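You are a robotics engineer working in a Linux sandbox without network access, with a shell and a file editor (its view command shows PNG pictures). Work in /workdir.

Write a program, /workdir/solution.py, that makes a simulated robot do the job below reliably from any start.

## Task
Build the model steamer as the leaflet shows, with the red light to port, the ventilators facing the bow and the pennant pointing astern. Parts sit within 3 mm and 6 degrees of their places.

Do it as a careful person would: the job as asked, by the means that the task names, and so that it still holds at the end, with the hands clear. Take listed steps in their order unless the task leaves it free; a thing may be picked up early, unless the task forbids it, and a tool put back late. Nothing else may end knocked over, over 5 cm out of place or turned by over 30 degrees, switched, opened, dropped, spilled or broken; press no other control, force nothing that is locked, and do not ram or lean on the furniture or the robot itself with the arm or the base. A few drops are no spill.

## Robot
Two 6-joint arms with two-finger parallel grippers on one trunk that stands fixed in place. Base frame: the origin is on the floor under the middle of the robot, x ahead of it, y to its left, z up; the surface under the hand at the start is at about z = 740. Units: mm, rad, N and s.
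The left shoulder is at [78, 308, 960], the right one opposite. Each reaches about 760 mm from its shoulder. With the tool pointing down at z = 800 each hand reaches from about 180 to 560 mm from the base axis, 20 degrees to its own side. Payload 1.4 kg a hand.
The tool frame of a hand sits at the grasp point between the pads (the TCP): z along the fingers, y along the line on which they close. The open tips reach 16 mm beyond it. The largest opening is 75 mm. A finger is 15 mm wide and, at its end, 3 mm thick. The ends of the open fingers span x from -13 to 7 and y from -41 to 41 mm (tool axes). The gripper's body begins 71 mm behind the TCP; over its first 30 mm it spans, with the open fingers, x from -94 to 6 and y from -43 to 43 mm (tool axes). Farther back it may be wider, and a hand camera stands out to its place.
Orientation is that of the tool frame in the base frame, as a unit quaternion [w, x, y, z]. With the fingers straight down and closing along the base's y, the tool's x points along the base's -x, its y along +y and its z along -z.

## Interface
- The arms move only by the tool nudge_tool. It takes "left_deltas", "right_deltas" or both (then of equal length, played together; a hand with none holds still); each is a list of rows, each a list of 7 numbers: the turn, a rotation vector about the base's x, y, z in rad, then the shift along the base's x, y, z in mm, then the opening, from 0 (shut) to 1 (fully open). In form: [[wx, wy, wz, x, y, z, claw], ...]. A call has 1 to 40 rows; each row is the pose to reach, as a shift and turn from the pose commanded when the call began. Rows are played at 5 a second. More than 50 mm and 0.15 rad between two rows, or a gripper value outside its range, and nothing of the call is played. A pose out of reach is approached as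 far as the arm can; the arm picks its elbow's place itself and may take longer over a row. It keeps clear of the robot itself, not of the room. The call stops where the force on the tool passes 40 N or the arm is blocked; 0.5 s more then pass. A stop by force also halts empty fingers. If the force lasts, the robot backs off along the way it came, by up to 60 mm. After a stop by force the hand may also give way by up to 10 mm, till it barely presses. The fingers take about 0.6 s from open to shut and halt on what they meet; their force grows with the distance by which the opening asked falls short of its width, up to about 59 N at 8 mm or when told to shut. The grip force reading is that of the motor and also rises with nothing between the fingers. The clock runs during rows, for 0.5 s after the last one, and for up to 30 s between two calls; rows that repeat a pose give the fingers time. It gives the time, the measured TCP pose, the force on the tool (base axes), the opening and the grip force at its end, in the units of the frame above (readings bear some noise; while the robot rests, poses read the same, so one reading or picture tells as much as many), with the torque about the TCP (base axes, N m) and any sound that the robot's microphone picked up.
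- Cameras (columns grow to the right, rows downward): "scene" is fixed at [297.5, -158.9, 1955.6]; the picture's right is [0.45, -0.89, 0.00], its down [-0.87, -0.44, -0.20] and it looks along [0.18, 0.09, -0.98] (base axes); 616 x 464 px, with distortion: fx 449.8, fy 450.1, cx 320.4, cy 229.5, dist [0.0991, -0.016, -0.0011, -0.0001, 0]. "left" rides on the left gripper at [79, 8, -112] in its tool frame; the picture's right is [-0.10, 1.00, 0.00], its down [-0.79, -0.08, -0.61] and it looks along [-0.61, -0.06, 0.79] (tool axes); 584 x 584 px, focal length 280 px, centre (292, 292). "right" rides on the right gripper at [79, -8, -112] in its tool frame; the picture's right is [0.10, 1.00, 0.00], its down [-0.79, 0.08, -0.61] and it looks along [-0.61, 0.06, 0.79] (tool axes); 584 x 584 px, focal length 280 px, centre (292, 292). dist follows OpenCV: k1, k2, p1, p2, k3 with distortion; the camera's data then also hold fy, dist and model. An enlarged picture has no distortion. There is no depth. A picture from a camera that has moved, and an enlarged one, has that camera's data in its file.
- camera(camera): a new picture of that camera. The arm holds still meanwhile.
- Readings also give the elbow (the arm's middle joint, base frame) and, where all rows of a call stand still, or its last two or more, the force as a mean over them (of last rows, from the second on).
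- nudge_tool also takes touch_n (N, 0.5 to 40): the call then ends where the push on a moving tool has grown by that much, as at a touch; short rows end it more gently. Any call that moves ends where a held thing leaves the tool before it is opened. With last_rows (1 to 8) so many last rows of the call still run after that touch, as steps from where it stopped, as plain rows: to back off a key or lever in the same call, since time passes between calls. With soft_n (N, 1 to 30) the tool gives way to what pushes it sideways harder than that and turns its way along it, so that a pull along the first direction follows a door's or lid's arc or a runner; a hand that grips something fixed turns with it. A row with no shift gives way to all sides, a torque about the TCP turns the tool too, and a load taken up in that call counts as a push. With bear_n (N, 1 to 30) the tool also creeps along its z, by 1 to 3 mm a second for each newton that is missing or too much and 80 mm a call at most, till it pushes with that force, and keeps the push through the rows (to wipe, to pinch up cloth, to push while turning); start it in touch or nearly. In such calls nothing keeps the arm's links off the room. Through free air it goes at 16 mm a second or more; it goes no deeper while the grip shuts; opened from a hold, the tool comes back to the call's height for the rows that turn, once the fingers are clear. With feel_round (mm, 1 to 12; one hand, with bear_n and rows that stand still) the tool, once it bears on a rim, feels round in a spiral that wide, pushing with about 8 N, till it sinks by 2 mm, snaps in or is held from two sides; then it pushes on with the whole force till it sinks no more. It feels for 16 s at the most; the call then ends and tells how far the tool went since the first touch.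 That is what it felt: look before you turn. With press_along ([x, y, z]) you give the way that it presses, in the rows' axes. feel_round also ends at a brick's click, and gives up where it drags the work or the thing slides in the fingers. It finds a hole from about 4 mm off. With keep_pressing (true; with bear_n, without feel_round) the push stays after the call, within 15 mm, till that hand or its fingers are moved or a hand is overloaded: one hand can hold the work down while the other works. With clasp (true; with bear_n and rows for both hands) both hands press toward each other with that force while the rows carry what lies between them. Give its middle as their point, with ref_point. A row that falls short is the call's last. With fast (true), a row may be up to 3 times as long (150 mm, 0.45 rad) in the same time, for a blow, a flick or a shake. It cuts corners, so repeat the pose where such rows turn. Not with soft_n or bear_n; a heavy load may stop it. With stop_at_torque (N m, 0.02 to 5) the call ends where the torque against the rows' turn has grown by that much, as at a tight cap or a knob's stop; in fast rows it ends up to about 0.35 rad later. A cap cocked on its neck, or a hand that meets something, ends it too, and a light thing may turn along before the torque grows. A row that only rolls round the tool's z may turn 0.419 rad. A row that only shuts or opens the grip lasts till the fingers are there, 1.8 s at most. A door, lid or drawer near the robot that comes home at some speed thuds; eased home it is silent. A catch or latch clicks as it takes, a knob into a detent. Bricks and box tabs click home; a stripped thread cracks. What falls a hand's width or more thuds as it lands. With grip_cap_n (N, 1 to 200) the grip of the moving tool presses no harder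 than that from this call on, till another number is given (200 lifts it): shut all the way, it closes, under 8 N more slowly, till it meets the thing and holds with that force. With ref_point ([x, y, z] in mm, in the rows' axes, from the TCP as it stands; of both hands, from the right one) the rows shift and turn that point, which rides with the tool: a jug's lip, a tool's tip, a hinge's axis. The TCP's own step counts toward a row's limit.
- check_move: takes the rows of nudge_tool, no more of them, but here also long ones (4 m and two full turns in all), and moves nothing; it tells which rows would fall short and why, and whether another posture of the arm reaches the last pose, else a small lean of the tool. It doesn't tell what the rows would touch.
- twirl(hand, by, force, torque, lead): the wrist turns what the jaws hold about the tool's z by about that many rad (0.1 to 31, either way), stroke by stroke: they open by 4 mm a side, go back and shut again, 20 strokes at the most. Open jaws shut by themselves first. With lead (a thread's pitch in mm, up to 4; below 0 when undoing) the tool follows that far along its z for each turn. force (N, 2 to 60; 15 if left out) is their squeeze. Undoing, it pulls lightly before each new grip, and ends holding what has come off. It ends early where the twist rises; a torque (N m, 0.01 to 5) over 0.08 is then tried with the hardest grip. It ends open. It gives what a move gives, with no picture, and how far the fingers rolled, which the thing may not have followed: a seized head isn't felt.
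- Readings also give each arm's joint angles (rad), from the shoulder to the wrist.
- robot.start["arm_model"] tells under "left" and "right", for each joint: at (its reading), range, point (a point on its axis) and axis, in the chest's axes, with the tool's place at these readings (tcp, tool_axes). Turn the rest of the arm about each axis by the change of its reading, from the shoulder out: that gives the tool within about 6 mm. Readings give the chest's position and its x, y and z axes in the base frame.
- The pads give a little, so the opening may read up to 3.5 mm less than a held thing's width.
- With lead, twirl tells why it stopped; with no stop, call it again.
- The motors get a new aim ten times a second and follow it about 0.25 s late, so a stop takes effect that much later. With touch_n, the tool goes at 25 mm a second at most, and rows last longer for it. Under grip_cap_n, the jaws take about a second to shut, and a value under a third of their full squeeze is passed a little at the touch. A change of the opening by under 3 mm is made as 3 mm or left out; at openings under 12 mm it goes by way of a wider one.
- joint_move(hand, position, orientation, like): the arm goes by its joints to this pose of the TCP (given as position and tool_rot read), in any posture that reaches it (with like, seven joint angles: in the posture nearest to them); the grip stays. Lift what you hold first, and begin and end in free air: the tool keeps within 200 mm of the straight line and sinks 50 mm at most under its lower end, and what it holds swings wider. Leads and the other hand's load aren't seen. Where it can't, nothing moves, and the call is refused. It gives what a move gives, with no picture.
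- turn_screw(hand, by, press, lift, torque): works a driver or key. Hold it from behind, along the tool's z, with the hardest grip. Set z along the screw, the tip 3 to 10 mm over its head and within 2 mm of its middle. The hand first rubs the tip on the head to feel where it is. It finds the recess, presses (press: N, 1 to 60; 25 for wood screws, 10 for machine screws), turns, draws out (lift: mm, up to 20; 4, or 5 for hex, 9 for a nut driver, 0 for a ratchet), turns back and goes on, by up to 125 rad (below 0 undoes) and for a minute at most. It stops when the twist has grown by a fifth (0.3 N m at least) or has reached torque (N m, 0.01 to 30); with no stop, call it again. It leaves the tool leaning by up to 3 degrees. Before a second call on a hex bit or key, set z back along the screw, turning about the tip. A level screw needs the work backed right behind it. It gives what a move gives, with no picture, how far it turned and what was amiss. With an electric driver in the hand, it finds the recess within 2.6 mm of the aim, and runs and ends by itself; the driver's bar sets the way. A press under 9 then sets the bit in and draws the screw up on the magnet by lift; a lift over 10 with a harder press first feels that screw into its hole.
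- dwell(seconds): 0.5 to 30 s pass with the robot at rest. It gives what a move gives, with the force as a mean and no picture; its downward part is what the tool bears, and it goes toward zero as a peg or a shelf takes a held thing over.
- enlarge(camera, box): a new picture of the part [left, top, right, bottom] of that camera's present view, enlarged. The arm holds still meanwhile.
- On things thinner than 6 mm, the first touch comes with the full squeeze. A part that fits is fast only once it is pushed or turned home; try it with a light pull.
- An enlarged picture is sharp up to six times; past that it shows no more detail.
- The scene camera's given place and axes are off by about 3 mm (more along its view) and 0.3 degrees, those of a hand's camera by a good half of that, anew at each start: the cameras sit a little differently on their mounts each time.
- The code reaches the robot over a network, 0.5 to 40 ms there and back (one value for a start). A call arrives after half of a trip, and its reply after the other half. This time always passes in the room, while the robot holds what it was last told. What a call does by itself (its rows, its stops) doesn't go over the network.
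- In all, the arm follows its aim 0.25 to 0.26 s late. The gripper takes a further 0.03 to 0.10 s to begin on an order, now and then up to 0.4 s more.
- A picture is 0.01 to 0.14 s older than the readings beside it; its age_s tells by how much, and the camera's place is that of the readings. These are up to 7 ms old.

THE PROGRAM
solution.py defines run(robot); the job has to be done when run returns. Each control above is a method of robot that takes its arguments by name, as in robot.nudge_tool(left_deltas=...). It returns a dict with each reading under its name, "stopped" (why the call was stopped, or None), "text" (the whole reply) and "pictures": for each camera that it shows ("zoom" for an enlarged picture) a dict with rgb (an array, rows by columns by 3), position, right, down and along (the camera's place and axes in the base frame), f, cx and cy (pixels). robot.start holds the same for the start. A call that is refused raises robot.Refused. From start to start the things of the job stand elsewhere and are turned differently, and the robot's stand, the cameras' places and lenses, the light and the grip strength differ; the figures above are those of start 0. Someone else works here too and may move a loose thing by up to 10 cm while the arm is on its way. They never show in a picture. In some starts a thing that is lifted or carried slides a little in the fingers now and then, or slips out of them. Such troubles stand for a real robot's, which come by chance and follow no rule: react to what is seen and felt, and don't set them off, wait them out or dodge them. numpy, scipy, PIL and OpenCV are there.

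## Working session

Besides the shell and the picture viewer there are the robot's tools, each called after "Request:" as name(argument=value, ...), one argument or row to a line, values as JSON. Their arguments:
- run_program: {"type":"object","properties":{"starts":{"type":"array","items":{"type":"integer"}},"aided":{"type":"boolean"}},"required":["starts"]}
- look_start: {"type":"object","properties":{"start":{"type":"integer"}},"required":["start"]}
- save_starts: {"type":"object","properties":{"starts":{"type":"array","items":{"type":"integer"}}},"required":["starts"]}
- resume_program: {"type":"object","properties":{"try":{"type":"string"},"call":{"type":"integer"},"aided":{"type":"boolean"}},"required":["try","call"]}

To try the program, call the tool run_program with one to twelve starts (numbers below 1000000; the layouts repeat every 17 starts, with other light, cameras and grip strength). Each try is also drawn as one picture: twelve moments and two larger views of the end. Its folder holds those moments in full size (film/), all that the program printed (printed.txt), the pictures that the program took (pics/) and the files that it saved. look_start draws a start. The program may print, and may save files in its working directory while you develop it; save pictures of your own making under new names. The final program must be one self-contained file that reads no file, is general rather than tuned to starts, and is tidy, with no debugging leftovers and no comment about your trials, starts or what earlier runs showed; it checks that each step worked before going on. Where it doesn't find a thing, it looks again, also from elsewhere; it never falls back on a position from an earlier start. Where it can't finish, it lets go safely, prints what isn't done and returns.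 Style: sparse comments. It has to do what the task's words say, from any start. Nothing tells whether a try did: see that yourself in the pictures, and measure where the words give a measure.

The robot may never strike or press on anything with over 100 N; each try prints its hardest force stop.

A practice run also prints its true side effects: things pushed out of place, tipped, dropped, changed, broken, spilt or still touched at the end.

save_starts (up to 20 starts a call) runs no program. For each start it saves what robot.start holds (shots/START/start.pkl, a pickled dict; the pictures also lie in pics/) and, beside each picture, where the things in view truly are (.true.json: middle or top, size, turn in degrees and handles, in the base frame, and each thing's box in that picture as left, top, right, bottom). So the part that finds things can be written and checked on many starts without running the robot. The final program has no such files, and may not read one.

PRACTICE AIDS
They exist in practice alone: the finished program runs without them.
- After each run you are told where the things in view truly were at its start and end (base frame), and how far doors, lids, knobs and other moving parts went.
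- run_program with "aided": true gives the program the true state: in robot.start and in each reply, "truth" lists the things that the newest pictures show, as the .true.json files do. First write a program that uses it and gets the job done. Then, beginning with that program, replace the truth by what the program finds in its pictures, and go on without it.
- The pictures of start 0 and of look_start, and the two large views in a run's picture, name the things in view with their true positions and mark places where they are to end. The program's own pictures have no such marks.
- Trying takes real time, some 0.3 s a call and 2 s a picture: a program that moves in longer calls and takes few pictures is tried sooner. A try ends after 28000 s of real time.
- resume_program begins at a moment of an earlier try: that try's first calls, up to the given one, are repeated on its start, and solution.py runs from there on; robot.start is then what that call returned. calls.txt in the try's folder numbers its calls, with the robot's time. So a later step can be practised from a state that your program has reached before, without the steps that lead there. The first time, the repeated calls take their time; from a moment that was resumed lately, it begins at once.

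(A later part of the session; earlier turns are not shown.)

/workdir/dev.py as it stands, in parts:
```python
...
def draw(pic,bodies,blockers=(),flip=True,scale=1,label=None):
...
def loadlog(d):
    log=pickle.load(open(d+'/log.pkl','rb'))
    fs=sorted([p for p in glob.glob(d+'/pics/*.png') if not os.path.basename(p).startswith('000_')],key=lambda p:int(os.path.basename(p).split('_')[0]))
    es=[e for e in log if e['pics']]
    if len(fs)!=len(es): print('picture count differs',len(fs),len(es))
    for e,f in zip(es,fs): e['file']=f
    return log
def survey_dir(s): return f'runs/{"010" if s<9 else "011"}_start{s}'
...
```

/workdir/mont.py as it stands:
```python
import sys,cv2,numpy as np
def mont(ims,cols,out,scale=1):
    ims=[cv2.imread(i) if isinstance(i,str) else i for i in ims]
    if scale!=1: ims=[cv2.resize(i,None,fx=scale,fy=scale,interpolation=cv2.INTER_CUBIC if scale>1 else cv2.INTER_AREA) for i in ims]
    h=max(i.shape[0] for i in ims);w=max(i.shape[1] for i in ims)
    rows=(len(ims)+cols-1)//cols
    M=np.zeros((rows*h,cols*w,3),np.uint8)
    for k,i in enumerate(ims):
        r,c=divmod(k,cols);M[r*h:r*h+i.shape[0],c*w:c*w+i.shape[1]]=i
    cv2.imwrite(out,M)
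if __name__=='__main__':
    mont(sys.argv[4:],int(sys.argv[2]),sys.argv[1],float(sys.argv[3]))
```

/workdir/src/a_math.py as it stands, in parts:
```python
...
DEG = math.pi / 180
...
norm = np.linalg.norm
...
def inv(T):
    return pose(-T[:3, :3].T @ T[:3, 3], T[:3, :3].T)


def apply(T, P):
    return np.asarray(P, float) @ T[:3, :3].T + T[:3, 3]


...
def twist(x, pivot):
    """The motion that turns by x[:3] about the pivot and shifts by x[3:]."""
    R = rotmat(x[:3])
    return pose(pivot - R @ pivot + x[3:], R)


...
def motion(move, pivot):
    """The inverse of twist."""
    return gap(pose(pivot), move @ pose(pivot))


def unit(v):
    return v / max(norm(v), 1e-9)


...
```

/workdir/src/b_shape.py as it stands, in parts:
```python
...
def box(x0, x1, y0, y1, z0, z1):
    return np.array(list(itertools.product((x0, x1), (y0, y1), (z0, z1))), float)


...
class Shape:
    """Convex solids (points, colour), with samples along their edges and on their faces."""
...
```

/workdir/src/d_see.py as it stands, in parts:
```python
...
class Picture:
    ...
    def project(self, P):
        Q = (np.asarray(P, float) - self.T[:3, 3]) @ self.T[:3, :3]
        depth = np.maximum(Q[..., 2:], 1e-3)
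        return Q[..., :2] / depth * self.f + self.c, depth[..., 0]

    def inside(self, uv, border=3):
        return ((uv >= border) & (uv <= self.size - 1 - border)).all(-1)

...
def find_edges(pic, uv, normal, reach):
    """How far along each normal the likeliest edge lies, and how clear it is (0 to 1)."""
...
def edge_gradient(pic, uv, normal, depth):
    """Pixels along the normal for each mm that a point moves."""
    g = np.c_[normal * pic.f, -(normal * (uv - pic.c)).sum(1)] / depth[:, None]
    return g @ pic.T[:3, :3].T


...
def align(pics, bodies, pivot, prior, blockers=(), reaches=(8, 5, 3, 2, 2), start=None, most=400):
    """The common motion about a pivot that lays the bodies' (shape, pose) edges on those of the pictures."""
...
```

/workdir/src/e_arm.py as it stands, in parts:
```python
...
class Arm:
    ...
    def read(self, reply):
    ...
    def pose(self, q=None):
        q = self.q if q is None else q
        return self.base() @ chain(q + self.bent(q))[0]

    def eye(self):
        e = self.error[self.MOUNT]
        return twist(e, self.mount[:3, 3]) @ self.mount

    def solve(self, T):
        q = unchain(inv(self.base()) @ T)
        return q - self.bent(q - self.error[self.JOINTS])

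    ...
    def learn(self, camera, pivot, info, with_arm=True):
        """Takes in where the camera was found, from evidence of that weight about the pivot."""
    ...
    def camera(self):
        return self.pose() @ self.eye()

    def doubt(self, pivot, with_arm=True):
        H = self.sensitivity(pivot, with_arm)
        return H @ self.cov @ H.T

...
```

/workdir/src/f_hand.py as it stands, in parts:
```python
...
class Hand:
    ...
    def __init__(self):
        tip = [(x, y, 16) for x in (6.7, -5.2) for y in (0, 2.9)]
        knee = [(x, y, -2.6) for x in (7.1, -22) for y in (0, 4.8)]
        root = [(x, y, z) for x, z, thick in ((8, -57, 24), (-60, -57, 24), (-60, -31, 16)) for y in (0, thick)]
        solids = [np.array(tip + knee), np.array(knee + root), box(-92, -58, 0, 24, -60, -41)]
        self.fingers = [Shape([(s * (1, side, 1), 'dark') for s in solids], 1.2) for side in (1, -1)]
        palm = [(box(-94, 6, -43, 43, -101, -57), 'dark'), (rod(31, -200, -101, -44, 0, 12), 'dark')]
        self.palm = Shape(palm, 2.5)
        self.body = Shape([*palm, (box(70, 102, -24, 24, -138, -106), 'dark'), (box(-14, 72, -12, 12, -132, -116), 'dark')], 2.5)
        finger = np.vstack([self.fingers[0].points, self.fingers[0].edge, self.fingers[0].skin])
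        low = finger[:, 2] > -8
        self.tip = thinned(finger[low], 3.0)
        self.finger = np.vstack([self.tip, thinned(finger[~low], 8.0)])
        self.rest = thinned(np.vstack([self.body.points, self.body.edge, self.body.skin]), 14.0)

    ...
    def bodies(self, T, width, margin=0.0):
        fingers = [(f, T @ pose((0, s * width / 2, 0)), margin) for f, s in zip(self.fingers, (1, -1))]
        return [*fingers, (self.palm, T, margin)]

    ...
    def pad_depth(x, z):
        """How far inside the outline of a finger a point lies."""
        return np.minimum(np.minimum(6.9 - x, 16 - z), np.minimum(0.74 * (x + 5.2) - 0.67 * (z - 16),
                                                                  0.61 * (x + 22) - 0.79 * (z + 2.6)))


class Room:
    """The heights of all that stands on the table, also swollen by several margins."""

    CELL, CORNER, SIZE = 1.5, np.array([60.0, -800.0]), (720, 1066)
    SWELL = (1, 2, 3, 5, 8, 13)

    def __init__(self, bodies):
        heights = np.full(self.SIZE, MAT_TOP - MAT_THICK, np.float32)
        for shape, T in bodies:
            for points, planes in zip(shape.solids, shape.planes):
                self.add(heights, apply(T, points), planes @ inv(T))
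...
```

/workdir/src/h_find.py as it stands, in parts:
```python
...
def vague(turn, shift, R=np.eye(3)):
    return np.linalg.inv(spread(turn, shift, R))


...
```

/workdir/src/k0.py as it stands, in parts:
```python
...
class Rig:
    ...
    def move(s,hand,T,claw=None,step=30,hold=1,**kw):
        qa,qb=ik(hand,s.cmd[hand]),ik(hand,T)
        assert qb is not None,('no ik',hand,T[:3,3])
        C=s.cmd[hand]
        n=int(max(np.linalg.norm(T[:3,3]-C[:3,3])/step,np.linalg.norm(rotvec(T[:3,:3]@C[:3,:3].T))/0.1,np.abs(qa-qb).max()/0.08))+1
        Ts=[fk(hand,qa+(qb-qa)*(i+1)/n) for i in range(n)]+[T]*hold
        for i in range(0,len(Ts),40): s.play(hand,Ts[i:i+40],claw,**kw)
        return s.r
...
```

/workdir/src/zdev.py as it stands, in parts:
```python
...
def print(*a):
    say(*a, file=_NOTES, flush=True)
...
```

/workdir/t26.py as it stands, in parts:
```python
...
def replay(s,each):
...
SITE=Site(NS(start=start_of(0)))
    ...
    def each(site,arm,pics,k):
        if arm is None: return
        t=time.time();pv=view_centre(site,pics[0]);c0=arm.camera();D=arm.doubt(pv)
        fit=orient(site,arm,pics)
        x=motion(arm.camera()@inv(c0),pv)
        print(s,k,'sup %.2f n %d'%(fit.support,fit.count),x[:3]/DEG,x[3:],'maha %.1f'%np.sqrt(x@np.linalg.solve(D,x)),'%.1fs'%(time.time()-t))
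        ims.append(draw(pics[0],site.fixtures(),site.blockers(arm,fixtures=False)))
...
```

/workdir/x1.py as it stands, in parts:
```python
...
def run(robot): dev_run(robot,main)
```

View /workdir/v/a.png

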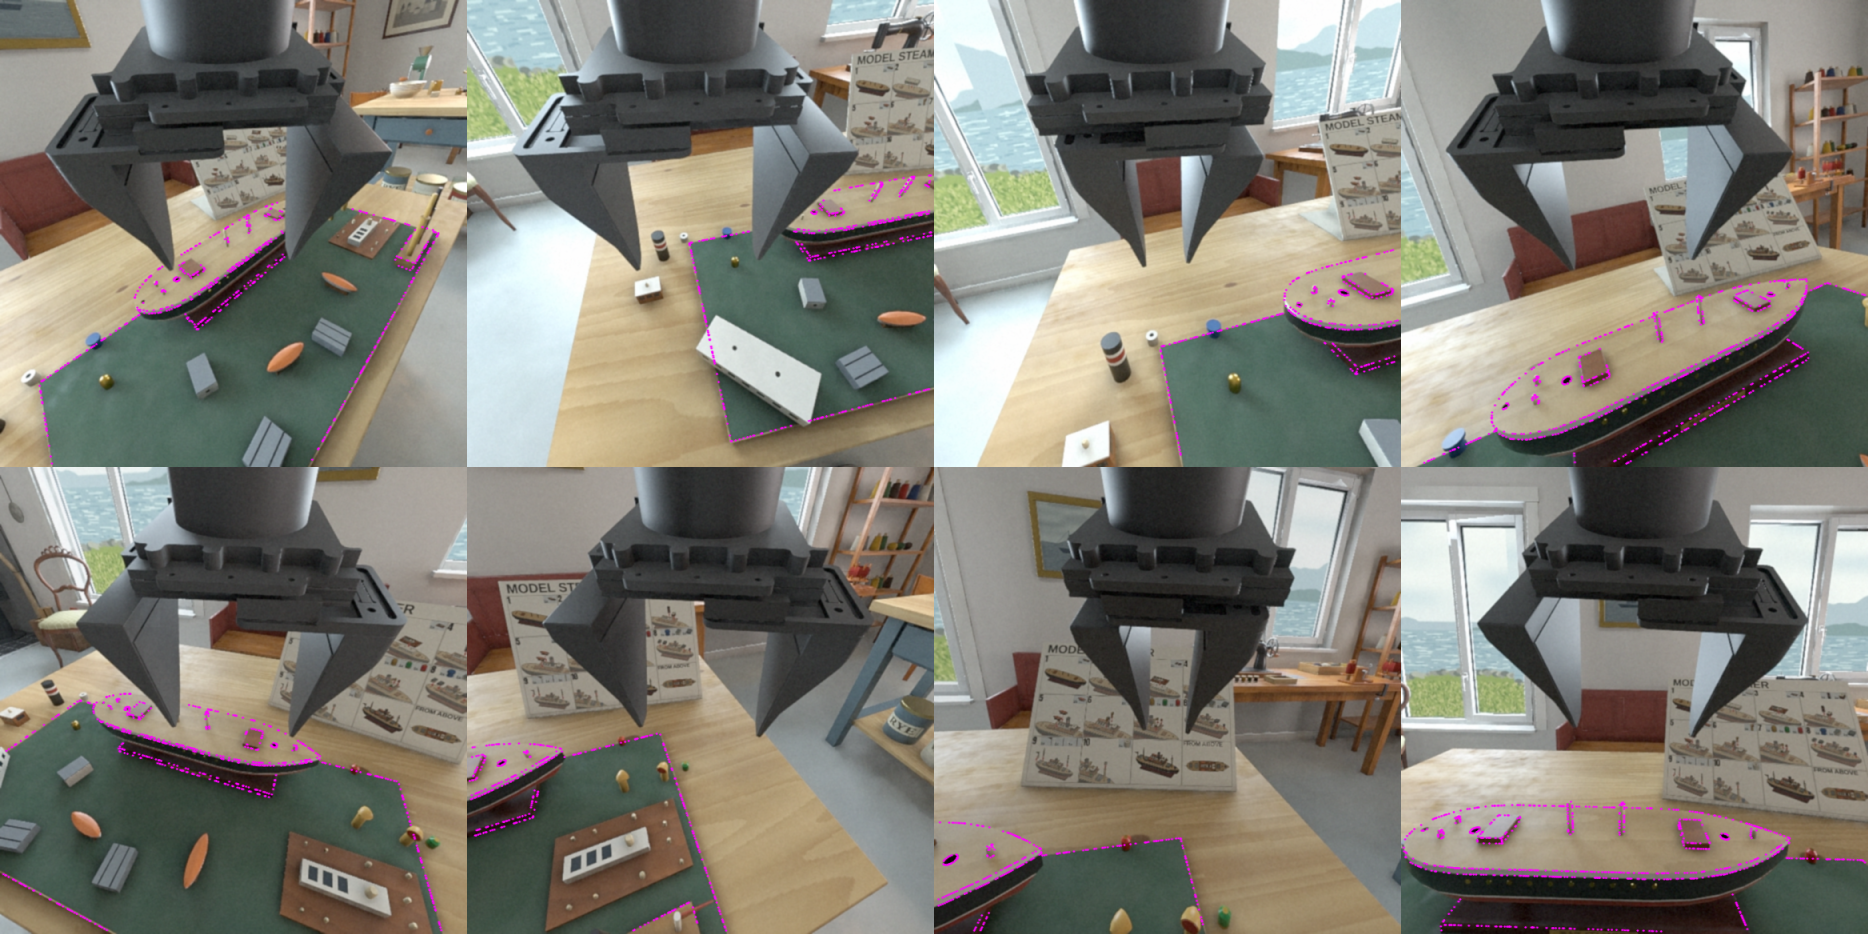

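```bash
cd /workdir && python3 t26.py 2 3 4 5 6 7 8 9 10 11 12 13 14 15 16 | awk '/sup/{for(i=1;i<=NF;i++) if($i=="maha") m=$(i+1); printf "%s/%s ", $4, m; if($2==7) print " start",$1}'
```

```text
0.70/0.7 0.74/1.3 0.73/2.3 0.72/1.4 0.71/0.9 0.71/2.0 0.72/2.0 0.74/1.3  start 2
0.74/0.8 0.80/1.6 0.77/3.0 0.74/2.1 0.75/0.9 0.83/1.8 0.73/1.7 0.71/2.2  start 3
0.58/0.8 0.81/2.2 0.78/3.5 0.72/2.8 0.72/2.1 0.71/1.5 0.76/2.2 0.77/0.7  start 4
0.78/1.2 0.82/1.4 0.77/1.7 0.72/1.2 0.73/2.2 0.70/1.3 0.75/2.1 0.76/1.1  start 5
0.80/1.2 0.89/1.2 0.82/1.5 0.76/1.1 0.80/1.6 0.81/1.0 0.76/1.8 0.69/1.5  start 6
0.76/0.9 0.80/1.2 0.68/1.7 0.71/1.2 0.69/1.0 0.67/1.3 0.61/1.5 0.67/1.2  start 7
0.70/1.0 0.72/1.6 0.75/1.4 0.68/1.3 0.70/1.1 0.76/1.0 0.72/2.4 0.74/0.9  start 8
0.74/2.3 0.76/1.5 0.78/1.9 0.70/1.1 0.65/1.5 0.71/1.7 0.77/3.1 0.79/2.1  start 9
0.74/1.2 0.81/1.7 0.77/2.0 0.71/1.0 0.73/1.4 0.78/1.6 0.73/1.7 0.73/1.2  start 10
0.65/1.2 0.80/3.5 0.77/3.1 0.71/2.4 0.71/1.4 0.74/2.1 0.68/1.6 0.71/1.6  start 11
0.64/1.7 0.83/1.5 0.80/2.9 0.73/1.6 0.74/2.0 0.80/1.9 0.71/1.8 0.70/1.3  start 12
0.78/1.8 0.76/2.3 0.72/1.4 0.72/1.0 0.79/1.5 0.80/0.8 0.74/1.7 0.73/1.1  start 13
0.70/0.8 0.79/1.0 0.74/1.6 0.72/0.7 0.75/1.1 0.81/1.5 0.73/1.5 0.73/1.3  start 14
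0.73/1.4 0.76/0.9 0.77/2.1 0.68/1.0 0.75/0.9 0.81/1.6 0.73/1.2 0.76/0.6  start 15
0.76/1.3 0.81/1.6 0.77/1.2 0.75/1.4 0.74/1.4 0.81/1.4 0.84/1.8 0.70/1.7  start 16
```

```bash
cd /workdir && cat > t27.py <<'EOF'
from t26 import *
h=SITE.hand
tip = [(x, y, 16) for x in (6.7, -5.2) for y in (0, 2.9)]
knee = [(x, y, -2.6) for x in (7.1, -22) for y in (0, 4.8)]
ims=[]
for s in map(int,sys.argv[1:]):
    def each(site,arm,pics,k):
        if arm is None: return
        T=arm.pose();pv=T[:3,3]
        b=[(sh,P) for sh,P,_ in h.bodies(T,arm.width)[:2]]
        fit=align(pics,b,pv,np.linalg.inv(arm.doubt(pv,False)),[],(8,5,3,2,2))
        x=motion(inv(T)@fit.move@T,np.zeros(3))
        print(s,k,'w',arm.width,'sup %.2f n %d'%(fit.support,fit.count),x[:3]/DEG,x[3:])
        if k in(2,3,6,7): ims.append(draw(pics[-1] if k in(3,7) else pics[0],[(sh,fit.move@P) for sh,P in b]))
    replay(s,each)
mont(ims,4,'v/a.png',.8)
EOF
python3 t27.py 0 1
```

```text
0 0 w 75.0 sup 0.28 n 892 [-0.22 -0.06  0.08] [ 0.56  1.05 -2.41]
0 1 w 75.0 sup 0.26 n 892 [-0.07 -0.06  0.  ] [ 0.62  1.05 -2.51]
0 2 w 25.3 sup 0.23 n 784 [-0.14 -0.1  -0.08] [ 1.22  1.05 -1.43]
0 3 w 75.0 sup 0.25 n 1083 [ 0.04 -0.16 -0.01] [ 0.59  0.98 -2.49]
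0 4 w 75.0 sup 0.26 n 893 [-0.13 -0.2  -0.18] [-1.27  0.42  0.43]
0 5 w 75.0 sup 0.27 n 893 [-0.05 -0.26 -0.19] [-1.27  0.44  0.55]
0 6 w 25.3 sup 0.25 n 777 [-0.   -0.07 -0.07] [-0.31  0.4   0.02]
0 7 w 75.0 sup 0.23 n 1085 [0.04 0.03 0.05] [-1.4   0.52  0.79]
1 0 w 75.0 sup 0.22 n 887 [ 0.11 -0.17  0.29] [-2.28 -0.8  -0.03]
1 1 w 75.0 sup 0.25 n 881 [ 0.11 -0.32  0.14] [-3.   -1.16  0.45]
1 2 w 25.0 sup 0.27 n 767 [-0.08 -0.12  0.24] [-2.24 -1.24  0.22]
1 3 w 75.0 sup 0.18 n 1084 [ 0.37 -0.09  0.12] [-1.18 -0.37 -0.74]
1 4 w 75.0 sup 0.23 n 884 [-0.02  0.13 -0.01] [ 0.32  0.62 -2.89]
1 5 w 75.0 sup 0.22 n 884 [-0.05  0.12 -0.06] [ 0.25  0.62 -2.93]
1 6 w 25.0 sup 0.24 n 772 [-0.16  0.23  0.13] [ 1.02  0.59 -3.04]
1 7 w 74.5 sup 0.18 n 1080 [-0.03  0.16 -0.03] [ 0.08  0.64 -2.19]
```

View /workdir/v/a.png

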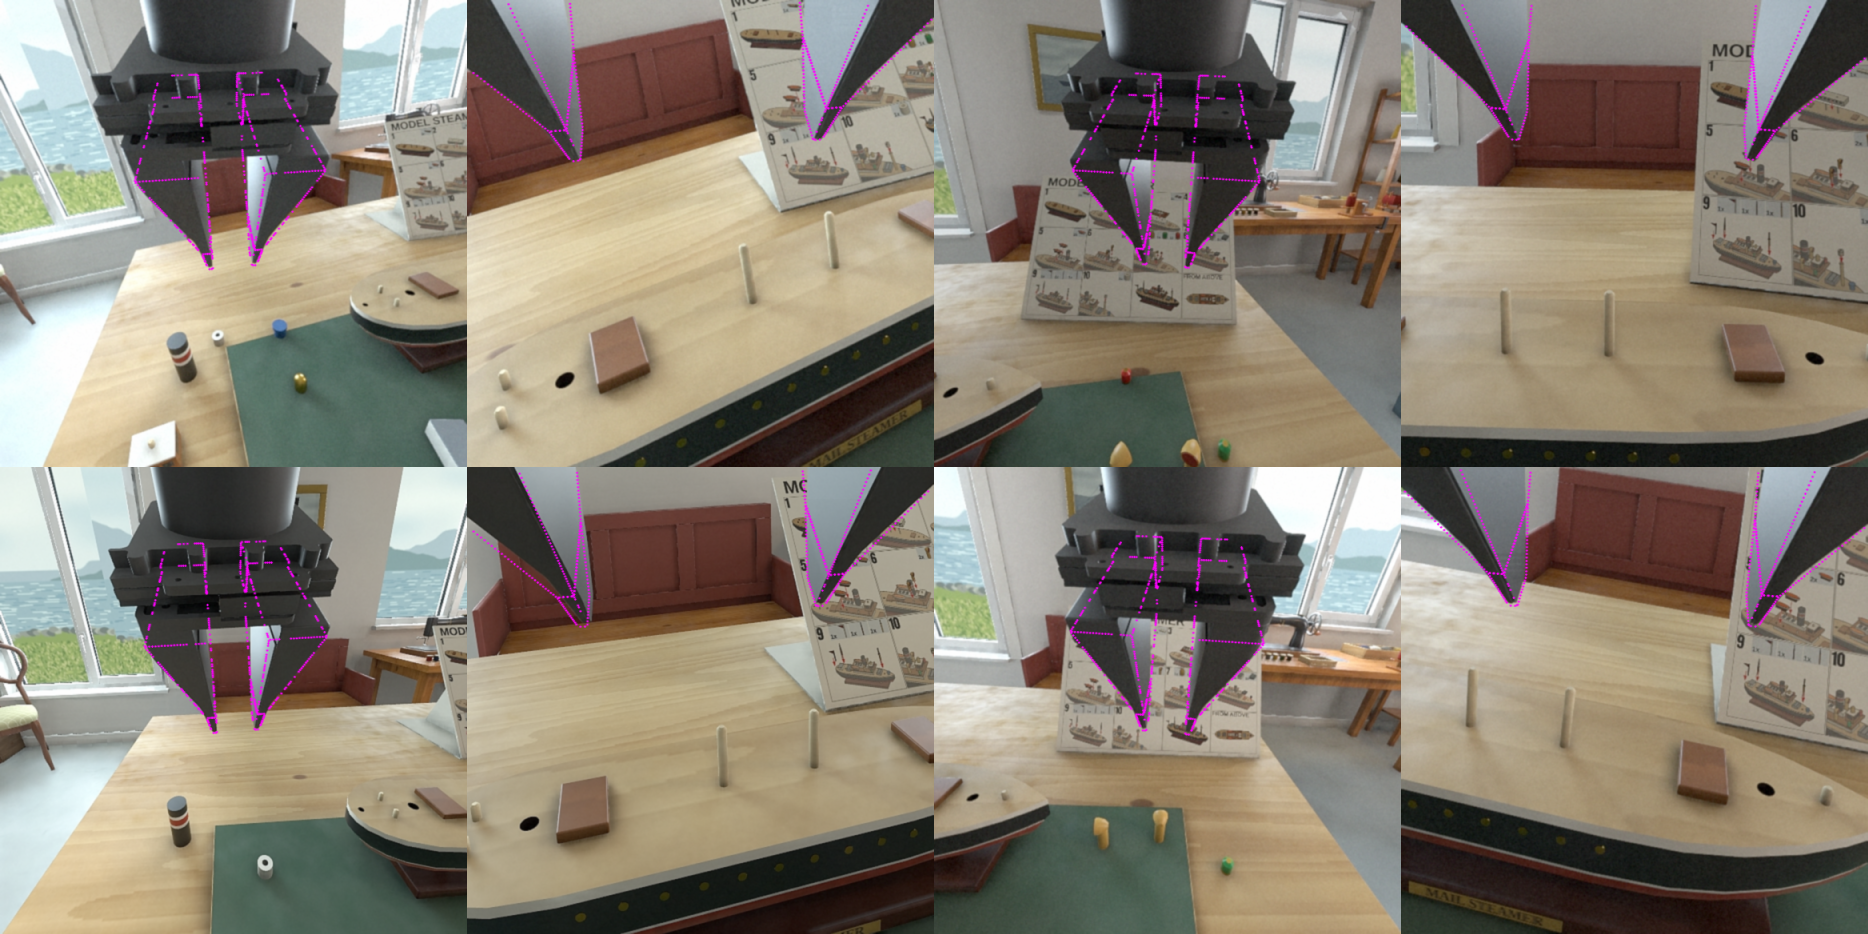

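```bash
cd /workdir && python3 -c "
from dev import *
ims=[]
for s,i in ((0,14),(5,14),(6,25)):
    log=loadlog(survey_dir(s))
    fs=[e['file'] for e in log if 'file' in e]
    im=cv2.imread(fs[i])[::-1,::-1]
    im=(255*(im/255.)**.6).astype('u1')
    ims.append(cv2.resize(im[:230],None,fx=2.5,fy=2.5,interpolation=cv2.INTER_CUBIC))
im=cv2.imread(fs[10])[::-1,::-1];im=(255*(im/255.)**.6).astype('u1')
ims.append(cv2.resize(im[170:360,60:520],None,fx=3,fy=3,interpolation=cv2.INTER_CUBIC))
mont([ims[0],ims[2],ims[3]],1,'v/a.png',1)
"
```

```text
(no output)
```

View /workdir/v/a.png

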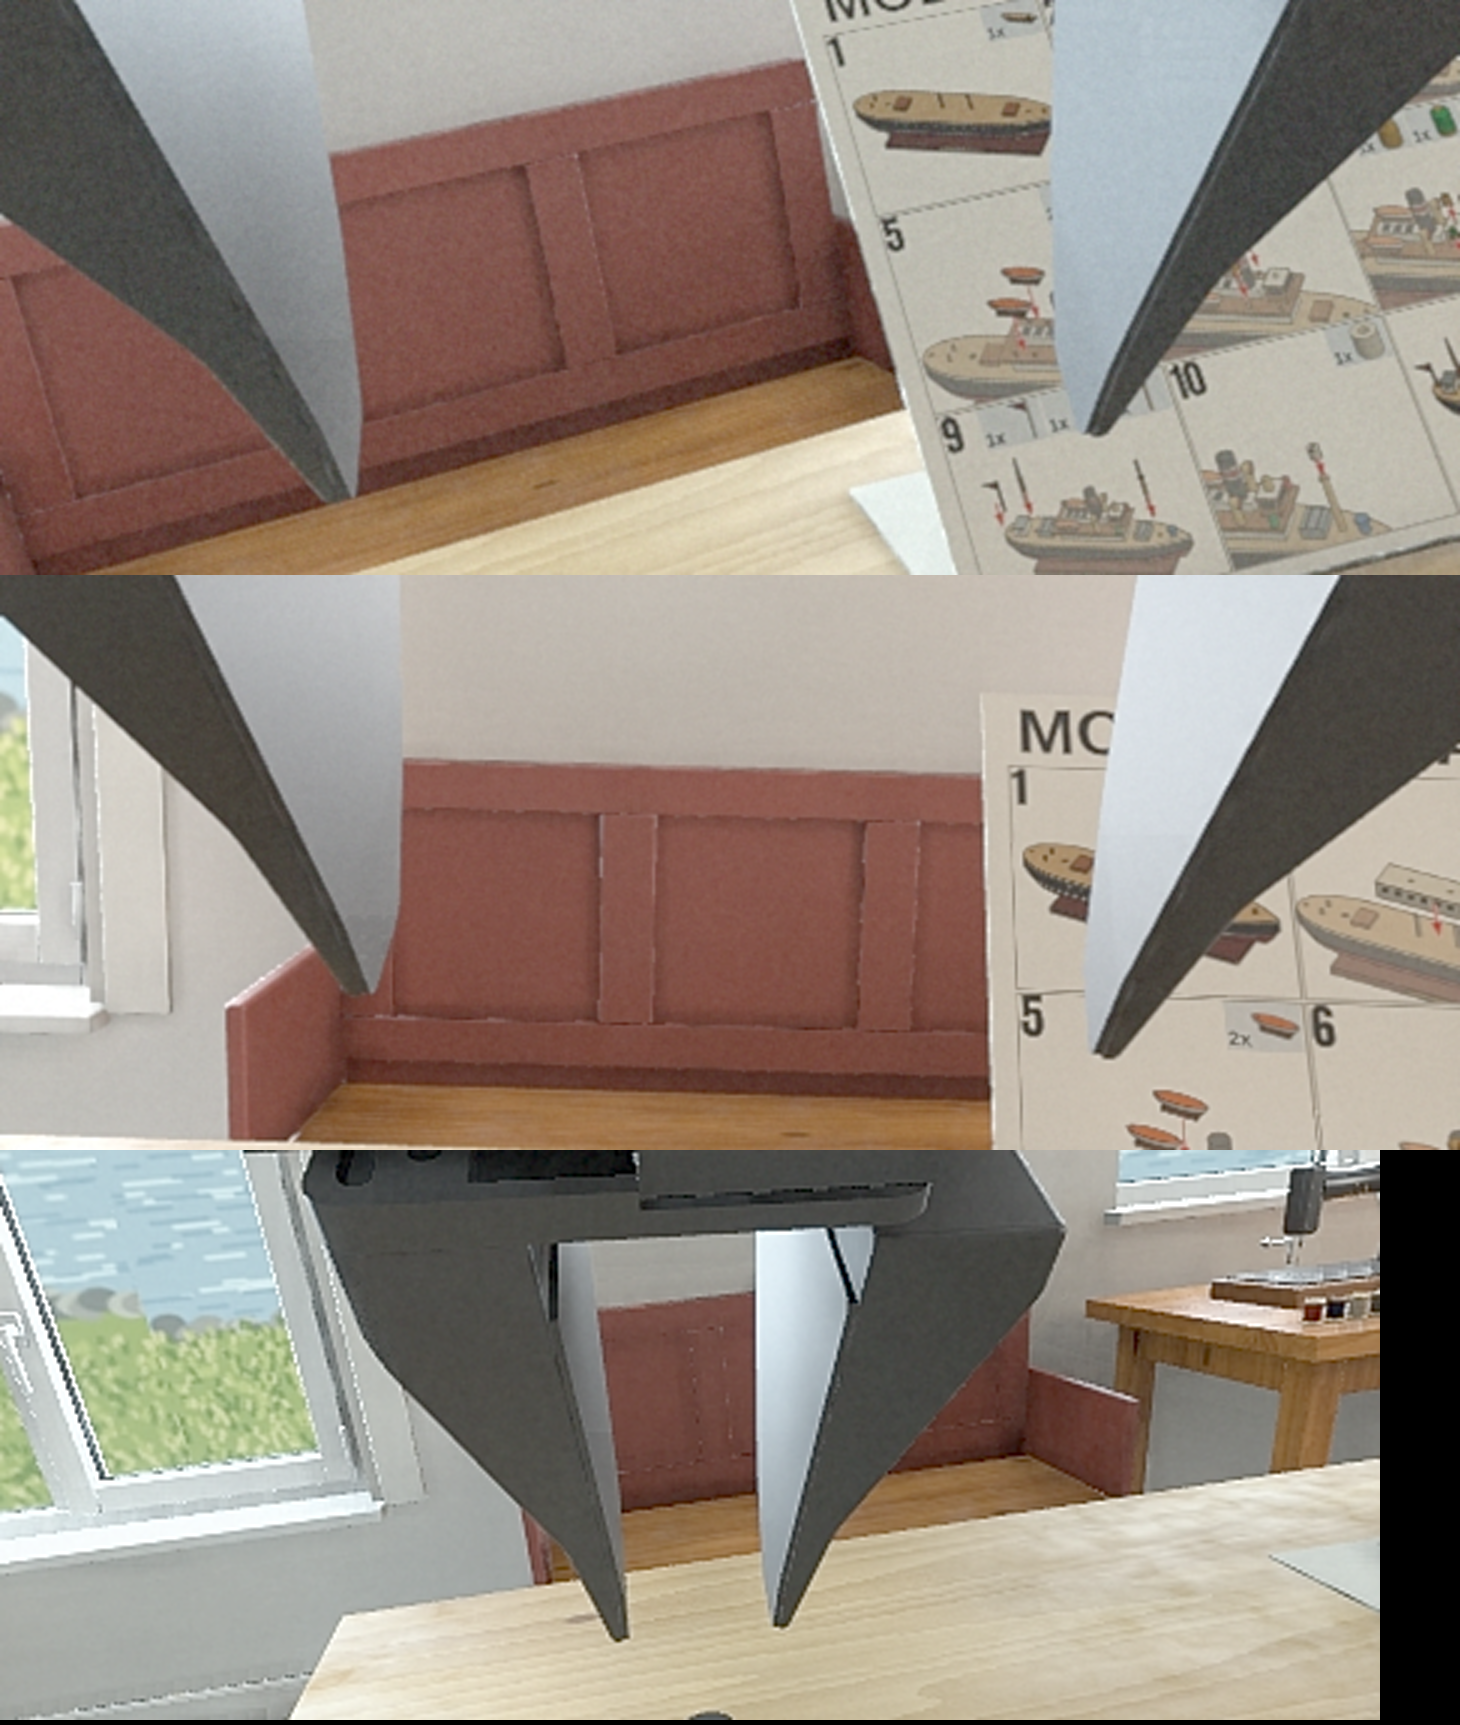

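```bash
cd /workdir && cat > t28.py <<'EOF'
from t26 import *
from scipy.sparse import lil_matrix
D=[]
for s in range(17):
    def each(site,arm,pics,k):
        if arm is None or k%4 not in (0,2,3): return
        for p in pics:
            if p.f>300 and k%4!=3 and k%4!=2: continue
            p.T=arm.mount.copy();p.rgb=p.rgb.astype('u1')
            D.append((2*s+(k>3),arm.width,p,arm.mount.copy()))
    replay(s,each)
print(len(D))
names='xf0 xf1 xf2 t0 zk t1 t2 xb0 zb xb1 xb2 ztip dy'.split()
p=np.array([6.7,7.1,7.8,2.9,-2.6,4.8,18,-5.2,3,-15,-48,16,0.])
sig=np.array([.3,1,1,.5,5,2,4,3,8,6,8,.1,.5]);p0=p.copy()
def wire(p,w):
    xf0,xf1,xf2,t0,zk,t1,t2,xb0,zb,xb1,xb2,zt,dy=p
    segs=[((xf0,0,zt),(xf1,0,zk),14),((xf1,0,zk),(xf2,0,-40),24),((xf0,t0,zt),(xf1,t1,zk),14),((xf1,t1,zk),(xf2,t2,-40),24),
      ((xb0,0,zt),(xb1,0,zb),8),((xb1,0,zb),(xb2,0,-25),20),((xf0,0,zt),(xf0,t0,zt),3)]
    P=[];A=[];I=[]
    for s in(1,-1):
        for j,(a,b,n) in enumerate(segs):
            a=(np.array(a)+(0,w/2+dy,0))*(1,s,1);b=(np.array(b)+(0,w/2+dy,0))*(1,s,1)
            t=(np.arange(n)+1)/(n+1)
            P.append(a+t[:,None]*(b-a));A.append(np.tile(unit(b-a),(n,1)));I+=[j]*n
    return np.vstack(P),np.vstack(A),np.array(I)
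M=np.zeros((34,6))
for it,reach in enumerate((8,8,6,5,4,3,3,2,2,2)):
    n=len(p)+34*6;H=np.zeros((n,n));g=np.zeros(n);res=[]
    for a,w,pic,mount in D:
        pic.T=twist(M[a],mount[:3,3])@mount
        P,A,I=wire(p,w);dP=[(wire(p+1e-3*np.eye(len(p))[j],w)[0]-P)/1e-3 for j in range(len(p))]
        uv,d=pic.project(P);run=pic.project(P+.1*A)[0]-uv;nr=run[:,::-1]*(1,-1)/norm(run,axis=1)[:,None]
        k=pic.inside(uv,6)
        if not k.any(): continue
        rgb=pic.rgb;pic.rgb=rgb.astype(np.float32)
        off,cl=find_edges(pic,uv[k],nr[k],reach*pic.f/280*.7+.6);pic.rgb=rgb
        G=edge_gradient(pic,uv[k],nr[k],d[k]);lens=pic.T[:3,3]
        J=np.c_[np.array([(G*q[k]).sum(1) for q in dP]).T,-np.cross(P[k]-lens,G),-G]
        s=(.2+.15*reach)*pic.f/280*.7;W=.2*cl/s**2/(1+(off/(2*s))**2)**2
        ix=np.r_[np.arange(len(p)),len(p)+6*a+np.arange(6)]
        H[np.ix_(ix,ix)]+=J.T@(J*W[:,None]);g[ix]+=J.T@(W*off)
        res.append(np.c_[I[k],off*d[k]/pic.f,cl])
    pr=1/np.r_[sig,np.tile([.2*DEG]*3+[1.6]*3,34)]**2
    st=np.linalg.solve(H+np.diag(pr),g-pr*np.r_[p-p0,M.ravel()])
    p=p+st[:len(p)];M+=st[len(p):].reshape(34,6)
    res=np.vstack(res);print(it,p,[round(float(np.median(np.abs(res[(res[:,0]==j)&(res[:,2]>.3),1]))),2) for j in range(7)])
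print(dict(zip(names,p.round(2))));print(M[:,3:].mean(0),M[:,3:].std(0),M[:,:3].std(0)/DEG);print(M[:4,3:])
pickle.dump((p,M),open('finger.pkl','wb'))
ims=[]
for a,w,pic,mount in D[:14]:
    pic.T=twist(M[a],mount[:3,3])@mount
    im=(255*(pic.rgb[...,::-1]/255.)**.6).astype('u1').copy();im=cv2.resize(im,None,fx=1.5,fy=1.5)
    for u in pic.project(wire(p,w)[0])[0]: cv2.circle(im,tuple(np.round(((u+.5)*1.5-.5)*16).astype(int)),14,(255,0,255),-1,cv2.LINE_AA,4)
    ims.append(im[::-1,::-1][:560])
mont([ims[i] for i in(1,5,11,7)],2,'v/a.png')
EOF
python3 t28.py
```

```text
204
0 [  6.46   6.91   8.72   2.57  -4.16   5.24  16.83  -5.72   3.49 -15.95 -43.06  16.     0.13] [0.7, 0.83, 0.75, 0.79, 0.9, 1.07, 1.05]
1 [  6.11   6.87   9.58   2.49  -6.92   5.78  15.64  -6.     4.35 -16.26 -38.29  16.05   0.25] [0.42, 0.63, 0.46, 0.62, 0.51, 0.74, 0.67]
2 [  5.8    7.06   9.98   2.56  -9.53   6.11  14.98  -5.97   2.53 -18.18 -36.14  16.11   0.35] [0.23, 0.42, 0.24, 0.44, 0.26, 0.39, 0.42]
3 [  5.58   7.22  10.09   2.61 -11.43   6.29  14.64  -6.16   2.58 -18.22 -35.67  16.15   0.46] [0.17, 0.3, 0.14, 0.34, 0.19, 0.19, 0.24]
4 [  5.47   7.29  10.14   2.62 -12.45   6.39  14.43  -6.33   2.28 -18.48 -35.61  16.16   0.53] [0.16, 0.2, 0.11, 0.24, 0.18, 0.13, 0.2]
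5 [  5.41   7.31  10.17   2.63 -12.87   6.42  14.25  -6.39   2.08 -18.64 -35.63  16.17   0.56] [0.16, 0.14, 0.1, 0.17, 0.18, 0.12, 0.16]
6 [  5.38   7.32  10.19   2.63 -13.11   6.44  14.17  -6.41   2.03 -18.7  -35.66  16.17   0.58] [0.15, 0.1, 0.09, 0.13, 0.18, 0.11, 0.15]
7 [  5.36   7.33  10.2    2.63 -13.27   6.45  14.12  -6.38   2.04 -18.69 -35.67  16.17   0.58] [0.15, 0.09, 0.09, 0.1, 0.17, 0.11, 0.14]
8 [  5.35   7.33  10.2    2.64 -13.36   6.46  14.1   -6.37   2.05 -18.69 -35.67  16.16   0.59] [0.15, 0.08, 0.08, 0.09, 0.17, 0.1, 0.14]
9 [  5.34   7.33  10.2    2.64 -13.4    6.47  14.08  -6.37   2.03 -18.71 -35.67  16.16   0.59] [0.15, 0.08, 0.08, 0.08, 0.17, 0.1, 0.13]
{'xf0': np.float64(5.34), 'xf1': np.float64(7.33), 'xf2': np.float64(10.2), 't0': np.float64(2.64), 'zk': np.float64(-13.4), 't1': np.float64(6.47), 't2': np.float64(14.08), 'xb0': np.float64(-6.37), 'zb': np.float64(2.03), 'xb1': np.float64(-18.71), 'xb2': np.float64(-35.67), 'ztip': np.float64(16.16), 'dy': np.float64(0.59)}
[ 0.94 -0.13 -1.18] [1.11 1.21 1.9 ] [0.4  0.15 0.22]
[[-0.45 -2.1   0.31]
 [ 1.92  0.58 -2.75]
 [ 3.34  0.41 -3.53]
 [ 0.1   0.56  1.69]]
```

View /workdir/v/a.png

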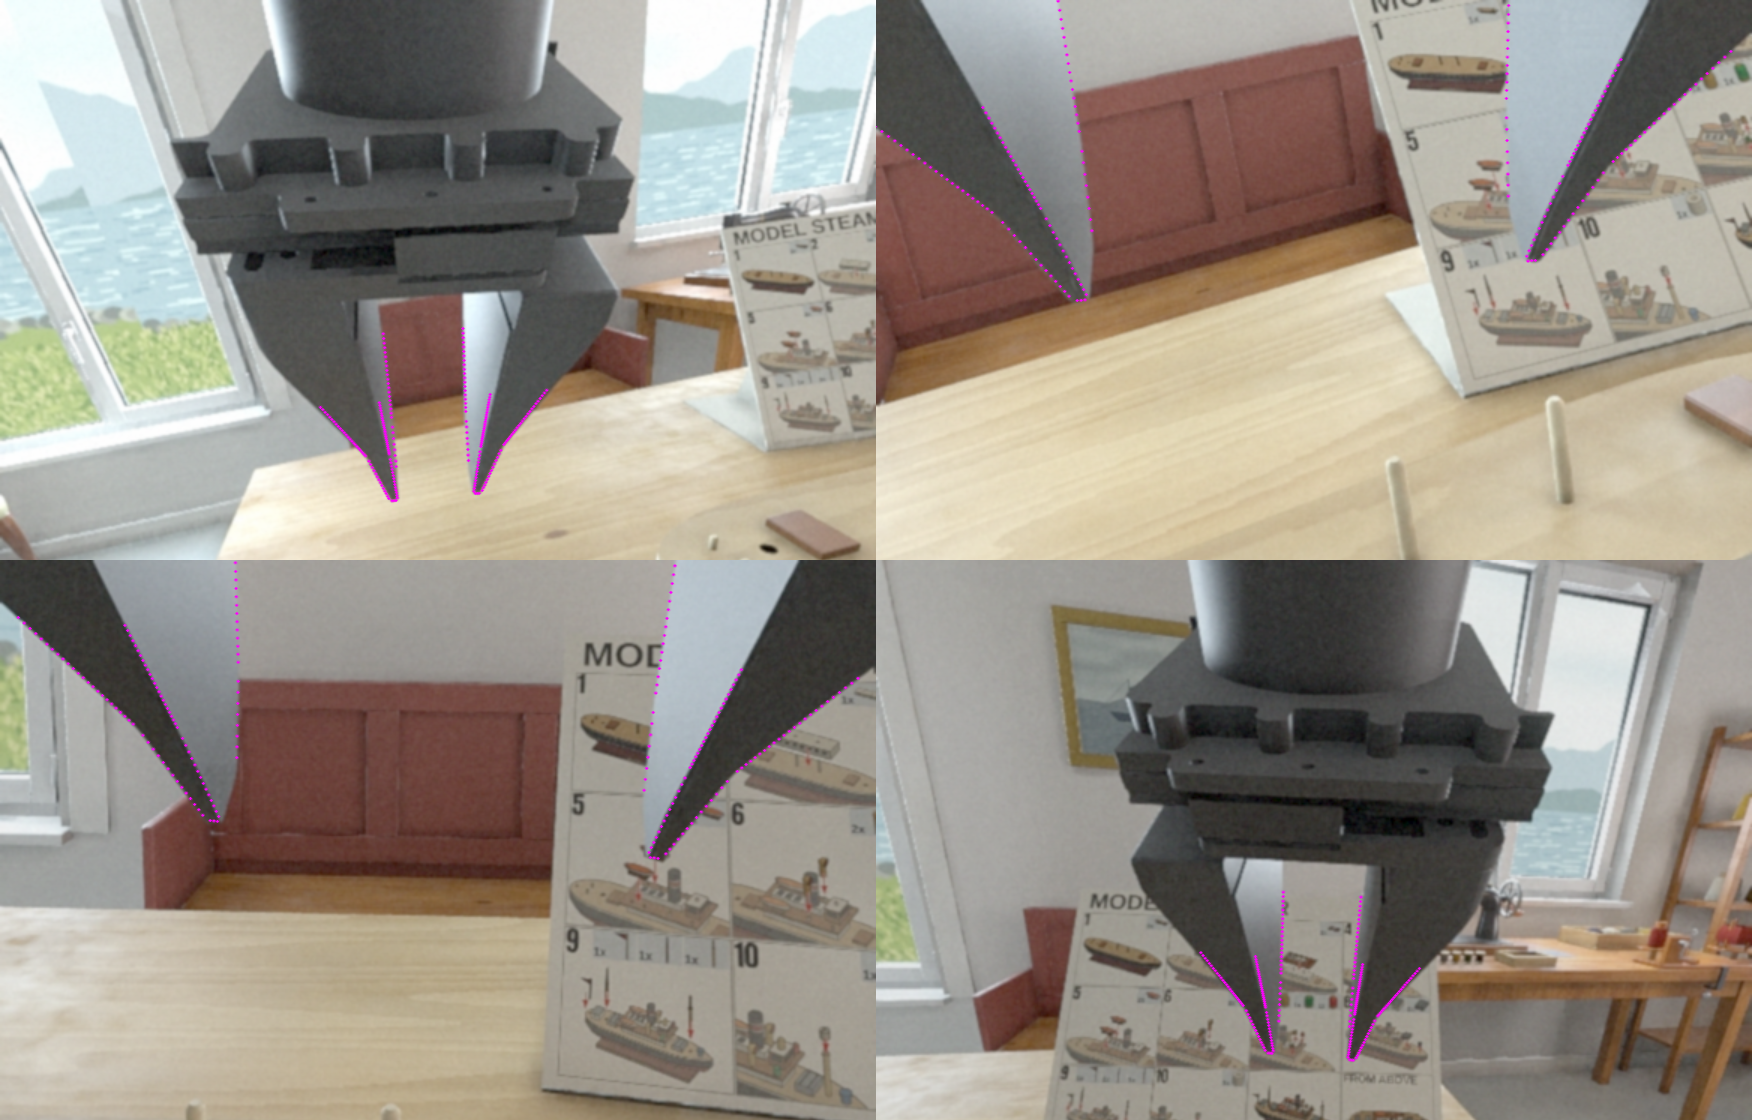

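```bash
cd /workdir && sed -i "s/ztip dy'/ztip dy ws'/; s/^p=np.array(\[6.7.*/p=np.array([6.3,8.2,11,2.7,-14,6.5,14,-5.5,1,-18,-35,16,.5,0.])/; s/8,.1,.5\])/8,.1,.5,3])/; s/xb2,zt,dy=p/xb2,zt,dy,ws=p;w=w*(1+ws\/100)/" t28.py && python3 t28.py | tail -8
```

```text
8 [  5.85   7.89  10.71   2.61 -13.43   6.36  14.04  -5.46   1.55 -18.08 -34.75  15.97   0.73  -1.37] [0.18, 0.07, 0.09, 0.07, 0.18, 0.1, 0.12]
9 [  5.85   7.89  10.71   2.61 -13.44   6.36  14.04  -5.47   1.57 -18.08 -34.76  15.97   0.72  -1.34] [0.18, 0.07, 0.09, 0.07, 0.17, 0.1, 0.12]
{'xf0': np.float64(5.85), 'xf1': np.float64(7.89), 'xf2': np.float64(10.71), 't0': np.float64(2.61), 'zk': np.float64(-13.44), 't1': np.float64(6.36), 't2': np.float64(14.04), 'xb0': np.float64(-5.47), 'zb': np.float64(1.57), 'xb1': np.float64(-18.08), 'xb2': np.float64(-34.76), 'ztip': np.float64(15.97), 'dy': np.float64(0.72), 'ws': np.float64(-1.34)}
[ 0.42 -0.1   0.22] [1.01 1.17 1.68] [0.39 0.15 0.2 ]
[[-0.64 -2.16  1.21]
 [ 1.72  0.65 -1.82]
 [ 3.11  0.35 -2.58]
 [-0.09  0.61  2.57]]
```

```bash
cd /workdir && python3 - <<'EOF'
import re
s=open('src/f_hand.py').read()
old=s[s.index("        tip = [(x, y, 16)"):s.index("        palm = [")]
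new='''        rings = [[(x, y, z) for x in (front, back) for y in (0, thick)] for z, front, back, thick in
                 ((16, 6.2, -5.3, 2.8), (1.6, 7.2, -18, 4.7), (-13.4, 8.2, -27.3, 6.7), (-40, 11, -44, 14.4))]
        blade = [np.array(a + b) for a, b in zip(rings, rings[1:])]
        root = [(x, y, z) for x, z, thick in ((11, -57, 24), (-60, -57, 24), (-60, -31, 16)) for y in (0, thick)]
        solids = [*blade[:2], np.array(rings[2] + root), box(-92, -58, 0, 24, -60, -41)]
        self.fingers, self.blades = ([Shape([(s * (1, side, 1), 'dark') for s in some], step) for side in (1, -1)]
                                     for some, step in ((solids, 1.2), (blade, 0.5)))
        for shape in self.blades:
            shape.length[(np.abs(shape.along[:, 2]) < 0.05) & (shape.edge[:, 2] < 15)] = 0
'''
s=s.replace(old,new)
old=s[s.index("        return np.minimum(np.minimum(6.9"):s.index("\n\nclass Room")]
new='''        return np.minimum(np.minimum(7.2 - x - 0.07 * z, 16 - z),
                          np.minimum(0.75 * (x + 5.3) - 0.66 * (z - 16), 0.85 * (x + 18) - 0.53 * (z - 1.6)))
'''
s=s.replace(old,new)
open('src/f_hand.py','w').write(s)
EOF
cat >> src/h_find.py <<'EOF'


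def find_fingers(site, arm, pics):
    """Tells the arm how its camera sits, from the fingers in its pictures."""
    T = arm.pose()
    bodies = [(blade, T @ pose((0, side * (0.493 * arm.width + 0.7), 0))) for blade, side in zip(site.hand.blades, (1, -1))]
    prior = np.linalg.inv(arm.doubt(T[:3, 3], False))
    fit = align(pics[:1], bodies, T[:3, 3], prior, reaches=(9, 7, 5, 3))
    fit = align(pics, bodies, T[:3, 3], prior, reaches=(4, 3, 2), start=motion(fit.move, T[:3, 3]))
    if fit.support > 0.3:
        info = np.linalg.solve(np.eye(6) + fit.info @ vague(0.4, 0.3), fit.info)
        arm.learn(inv(fit.move) @ pics[0].T, T[:3, 3], info, False)
        for pic in pics:
            pic.T = arm.camera()
    return fit
EOF
cat > t27.py <<'EOF'
from t26 import *
p,M=pickle.load(open('finger.pkl','rb'))
E=[]
for s in range(17):
    def each(site,arm,pics,k):
        if arm is None or k%4!=3: return
        fit=find_fingers(site,arm,pics)
        tw=lambda e:apply(twist(e,arm.mount[:3,3]),np.zeros(3))
        E.append(tw(arm.error[arm.MOUNT])-tw(M[2*s+(k>3)]))
        if s<5:print(s,k,'sup %.2f n %d'%(fit.support,fit.count),arm.error[arm.MOUNT][3:],E[-1])
    replay(s,each)
print(np.mean(E,0),np.std(E,0),np.abs(E).max(0))
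EOF
python3 t27.py
```

```text
0 3 sup 0.79 n 632 [-0.34 -1.99  1.8 ] [0.32 0.06 0.59]
0 7 sup 0.79 n 621 [ 2.2   0.   -1.41] [ 0.37 -0.08  0.29]
1 3 sup 0.85 n 610 [ 3.5   0.42 -1.82] [0.23 0.03 0.65]
1 7 sup 0.85 n 638 [0.22 0.58 3.15] [0.29 0.01 0.57]
2 3 sup 0.80 n 634 [1.09 0.29 2.86] [0.25 0.05 0.46]
2 7 sup 0.83 n 617 [ 2.16  2.03 -2.09] [ 1.77  0.56 -1.87]
3 3 sup 0.80 n 621 [ 1.86 -1.71  0.4 ] [ 1.16 -0.24 -0.79]
3 7 sup 0.87 n 616 [ 3.2   2.8  -0.25] [ 4.48  1.87 -2.36]
4 3 sup 0.83 n 615 [ 2.07  0.48 -1.94] [0.34 0.07 0.4 ]
4 7 sup 0.86 n 632 [0.25 0.67 0.84] [ 0.26 -0.    0.66]
[0.78 0.11 0.38] [1.04 0.39 1.28] [4.48 1.87 4.14]
```

```bash
cd /workdir && cat > t27.py <<'EOF'
from t26 import *
E={}
for s in range(17):
    def each(site,arm,pics,k):
        if arm is None: return
        e,c=arm.error.copy(),arm.cov.copy()
        fit=find_fingers(site,arm,pics)
        E[s,k]=np.r_[apply(twist(arm.error[arm.MOUNT],arm.mount[:3,3]),np.zeros(3)),fit.support]
        arm.error,arm.cov=e,c
    replay(s,each)
A=np.array([[E[s,4*h+k] for k in range(4)] for s in range(17) for h in (0,1)])
print(A.mean(0),A.std(0));print((A-A[:,3:]).std(0),np.abs(A-A[:,3:]).max(0),A[...,3].min(0))
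EOF
python3 t27.py
```

```text
[[ 1.19 -0.05  0.84  0.85]
 [ 1.16 -0.05  1.    0.84]
 [ 2.68 -0.03 -2.6   0.64]
 [ 1.22 -0.02  0.67  0.82]] [[1.3  1.06 1.44 0.02]
 [1.3  1.05 1.52 0.02]
 [1.3  1.08 1.52 0.03]
 [1.31 1.06 1.52 0.05]]
[[0.07 0.07 0.22 0.04]
 [0.08 0.06 0.27 0.04]
 [0.29 0.18 0.65 0.06]
 [0.   0.   0.   0.  ]] [[0.16 0.25 0.64 0.19]
 [0.22 0.24 1.04 0.18]
 [2.12 0.28 4.55 0.29]
 [0.   0.   0.   0.  ]] [0.79 0.78 0.56 0.63]
```

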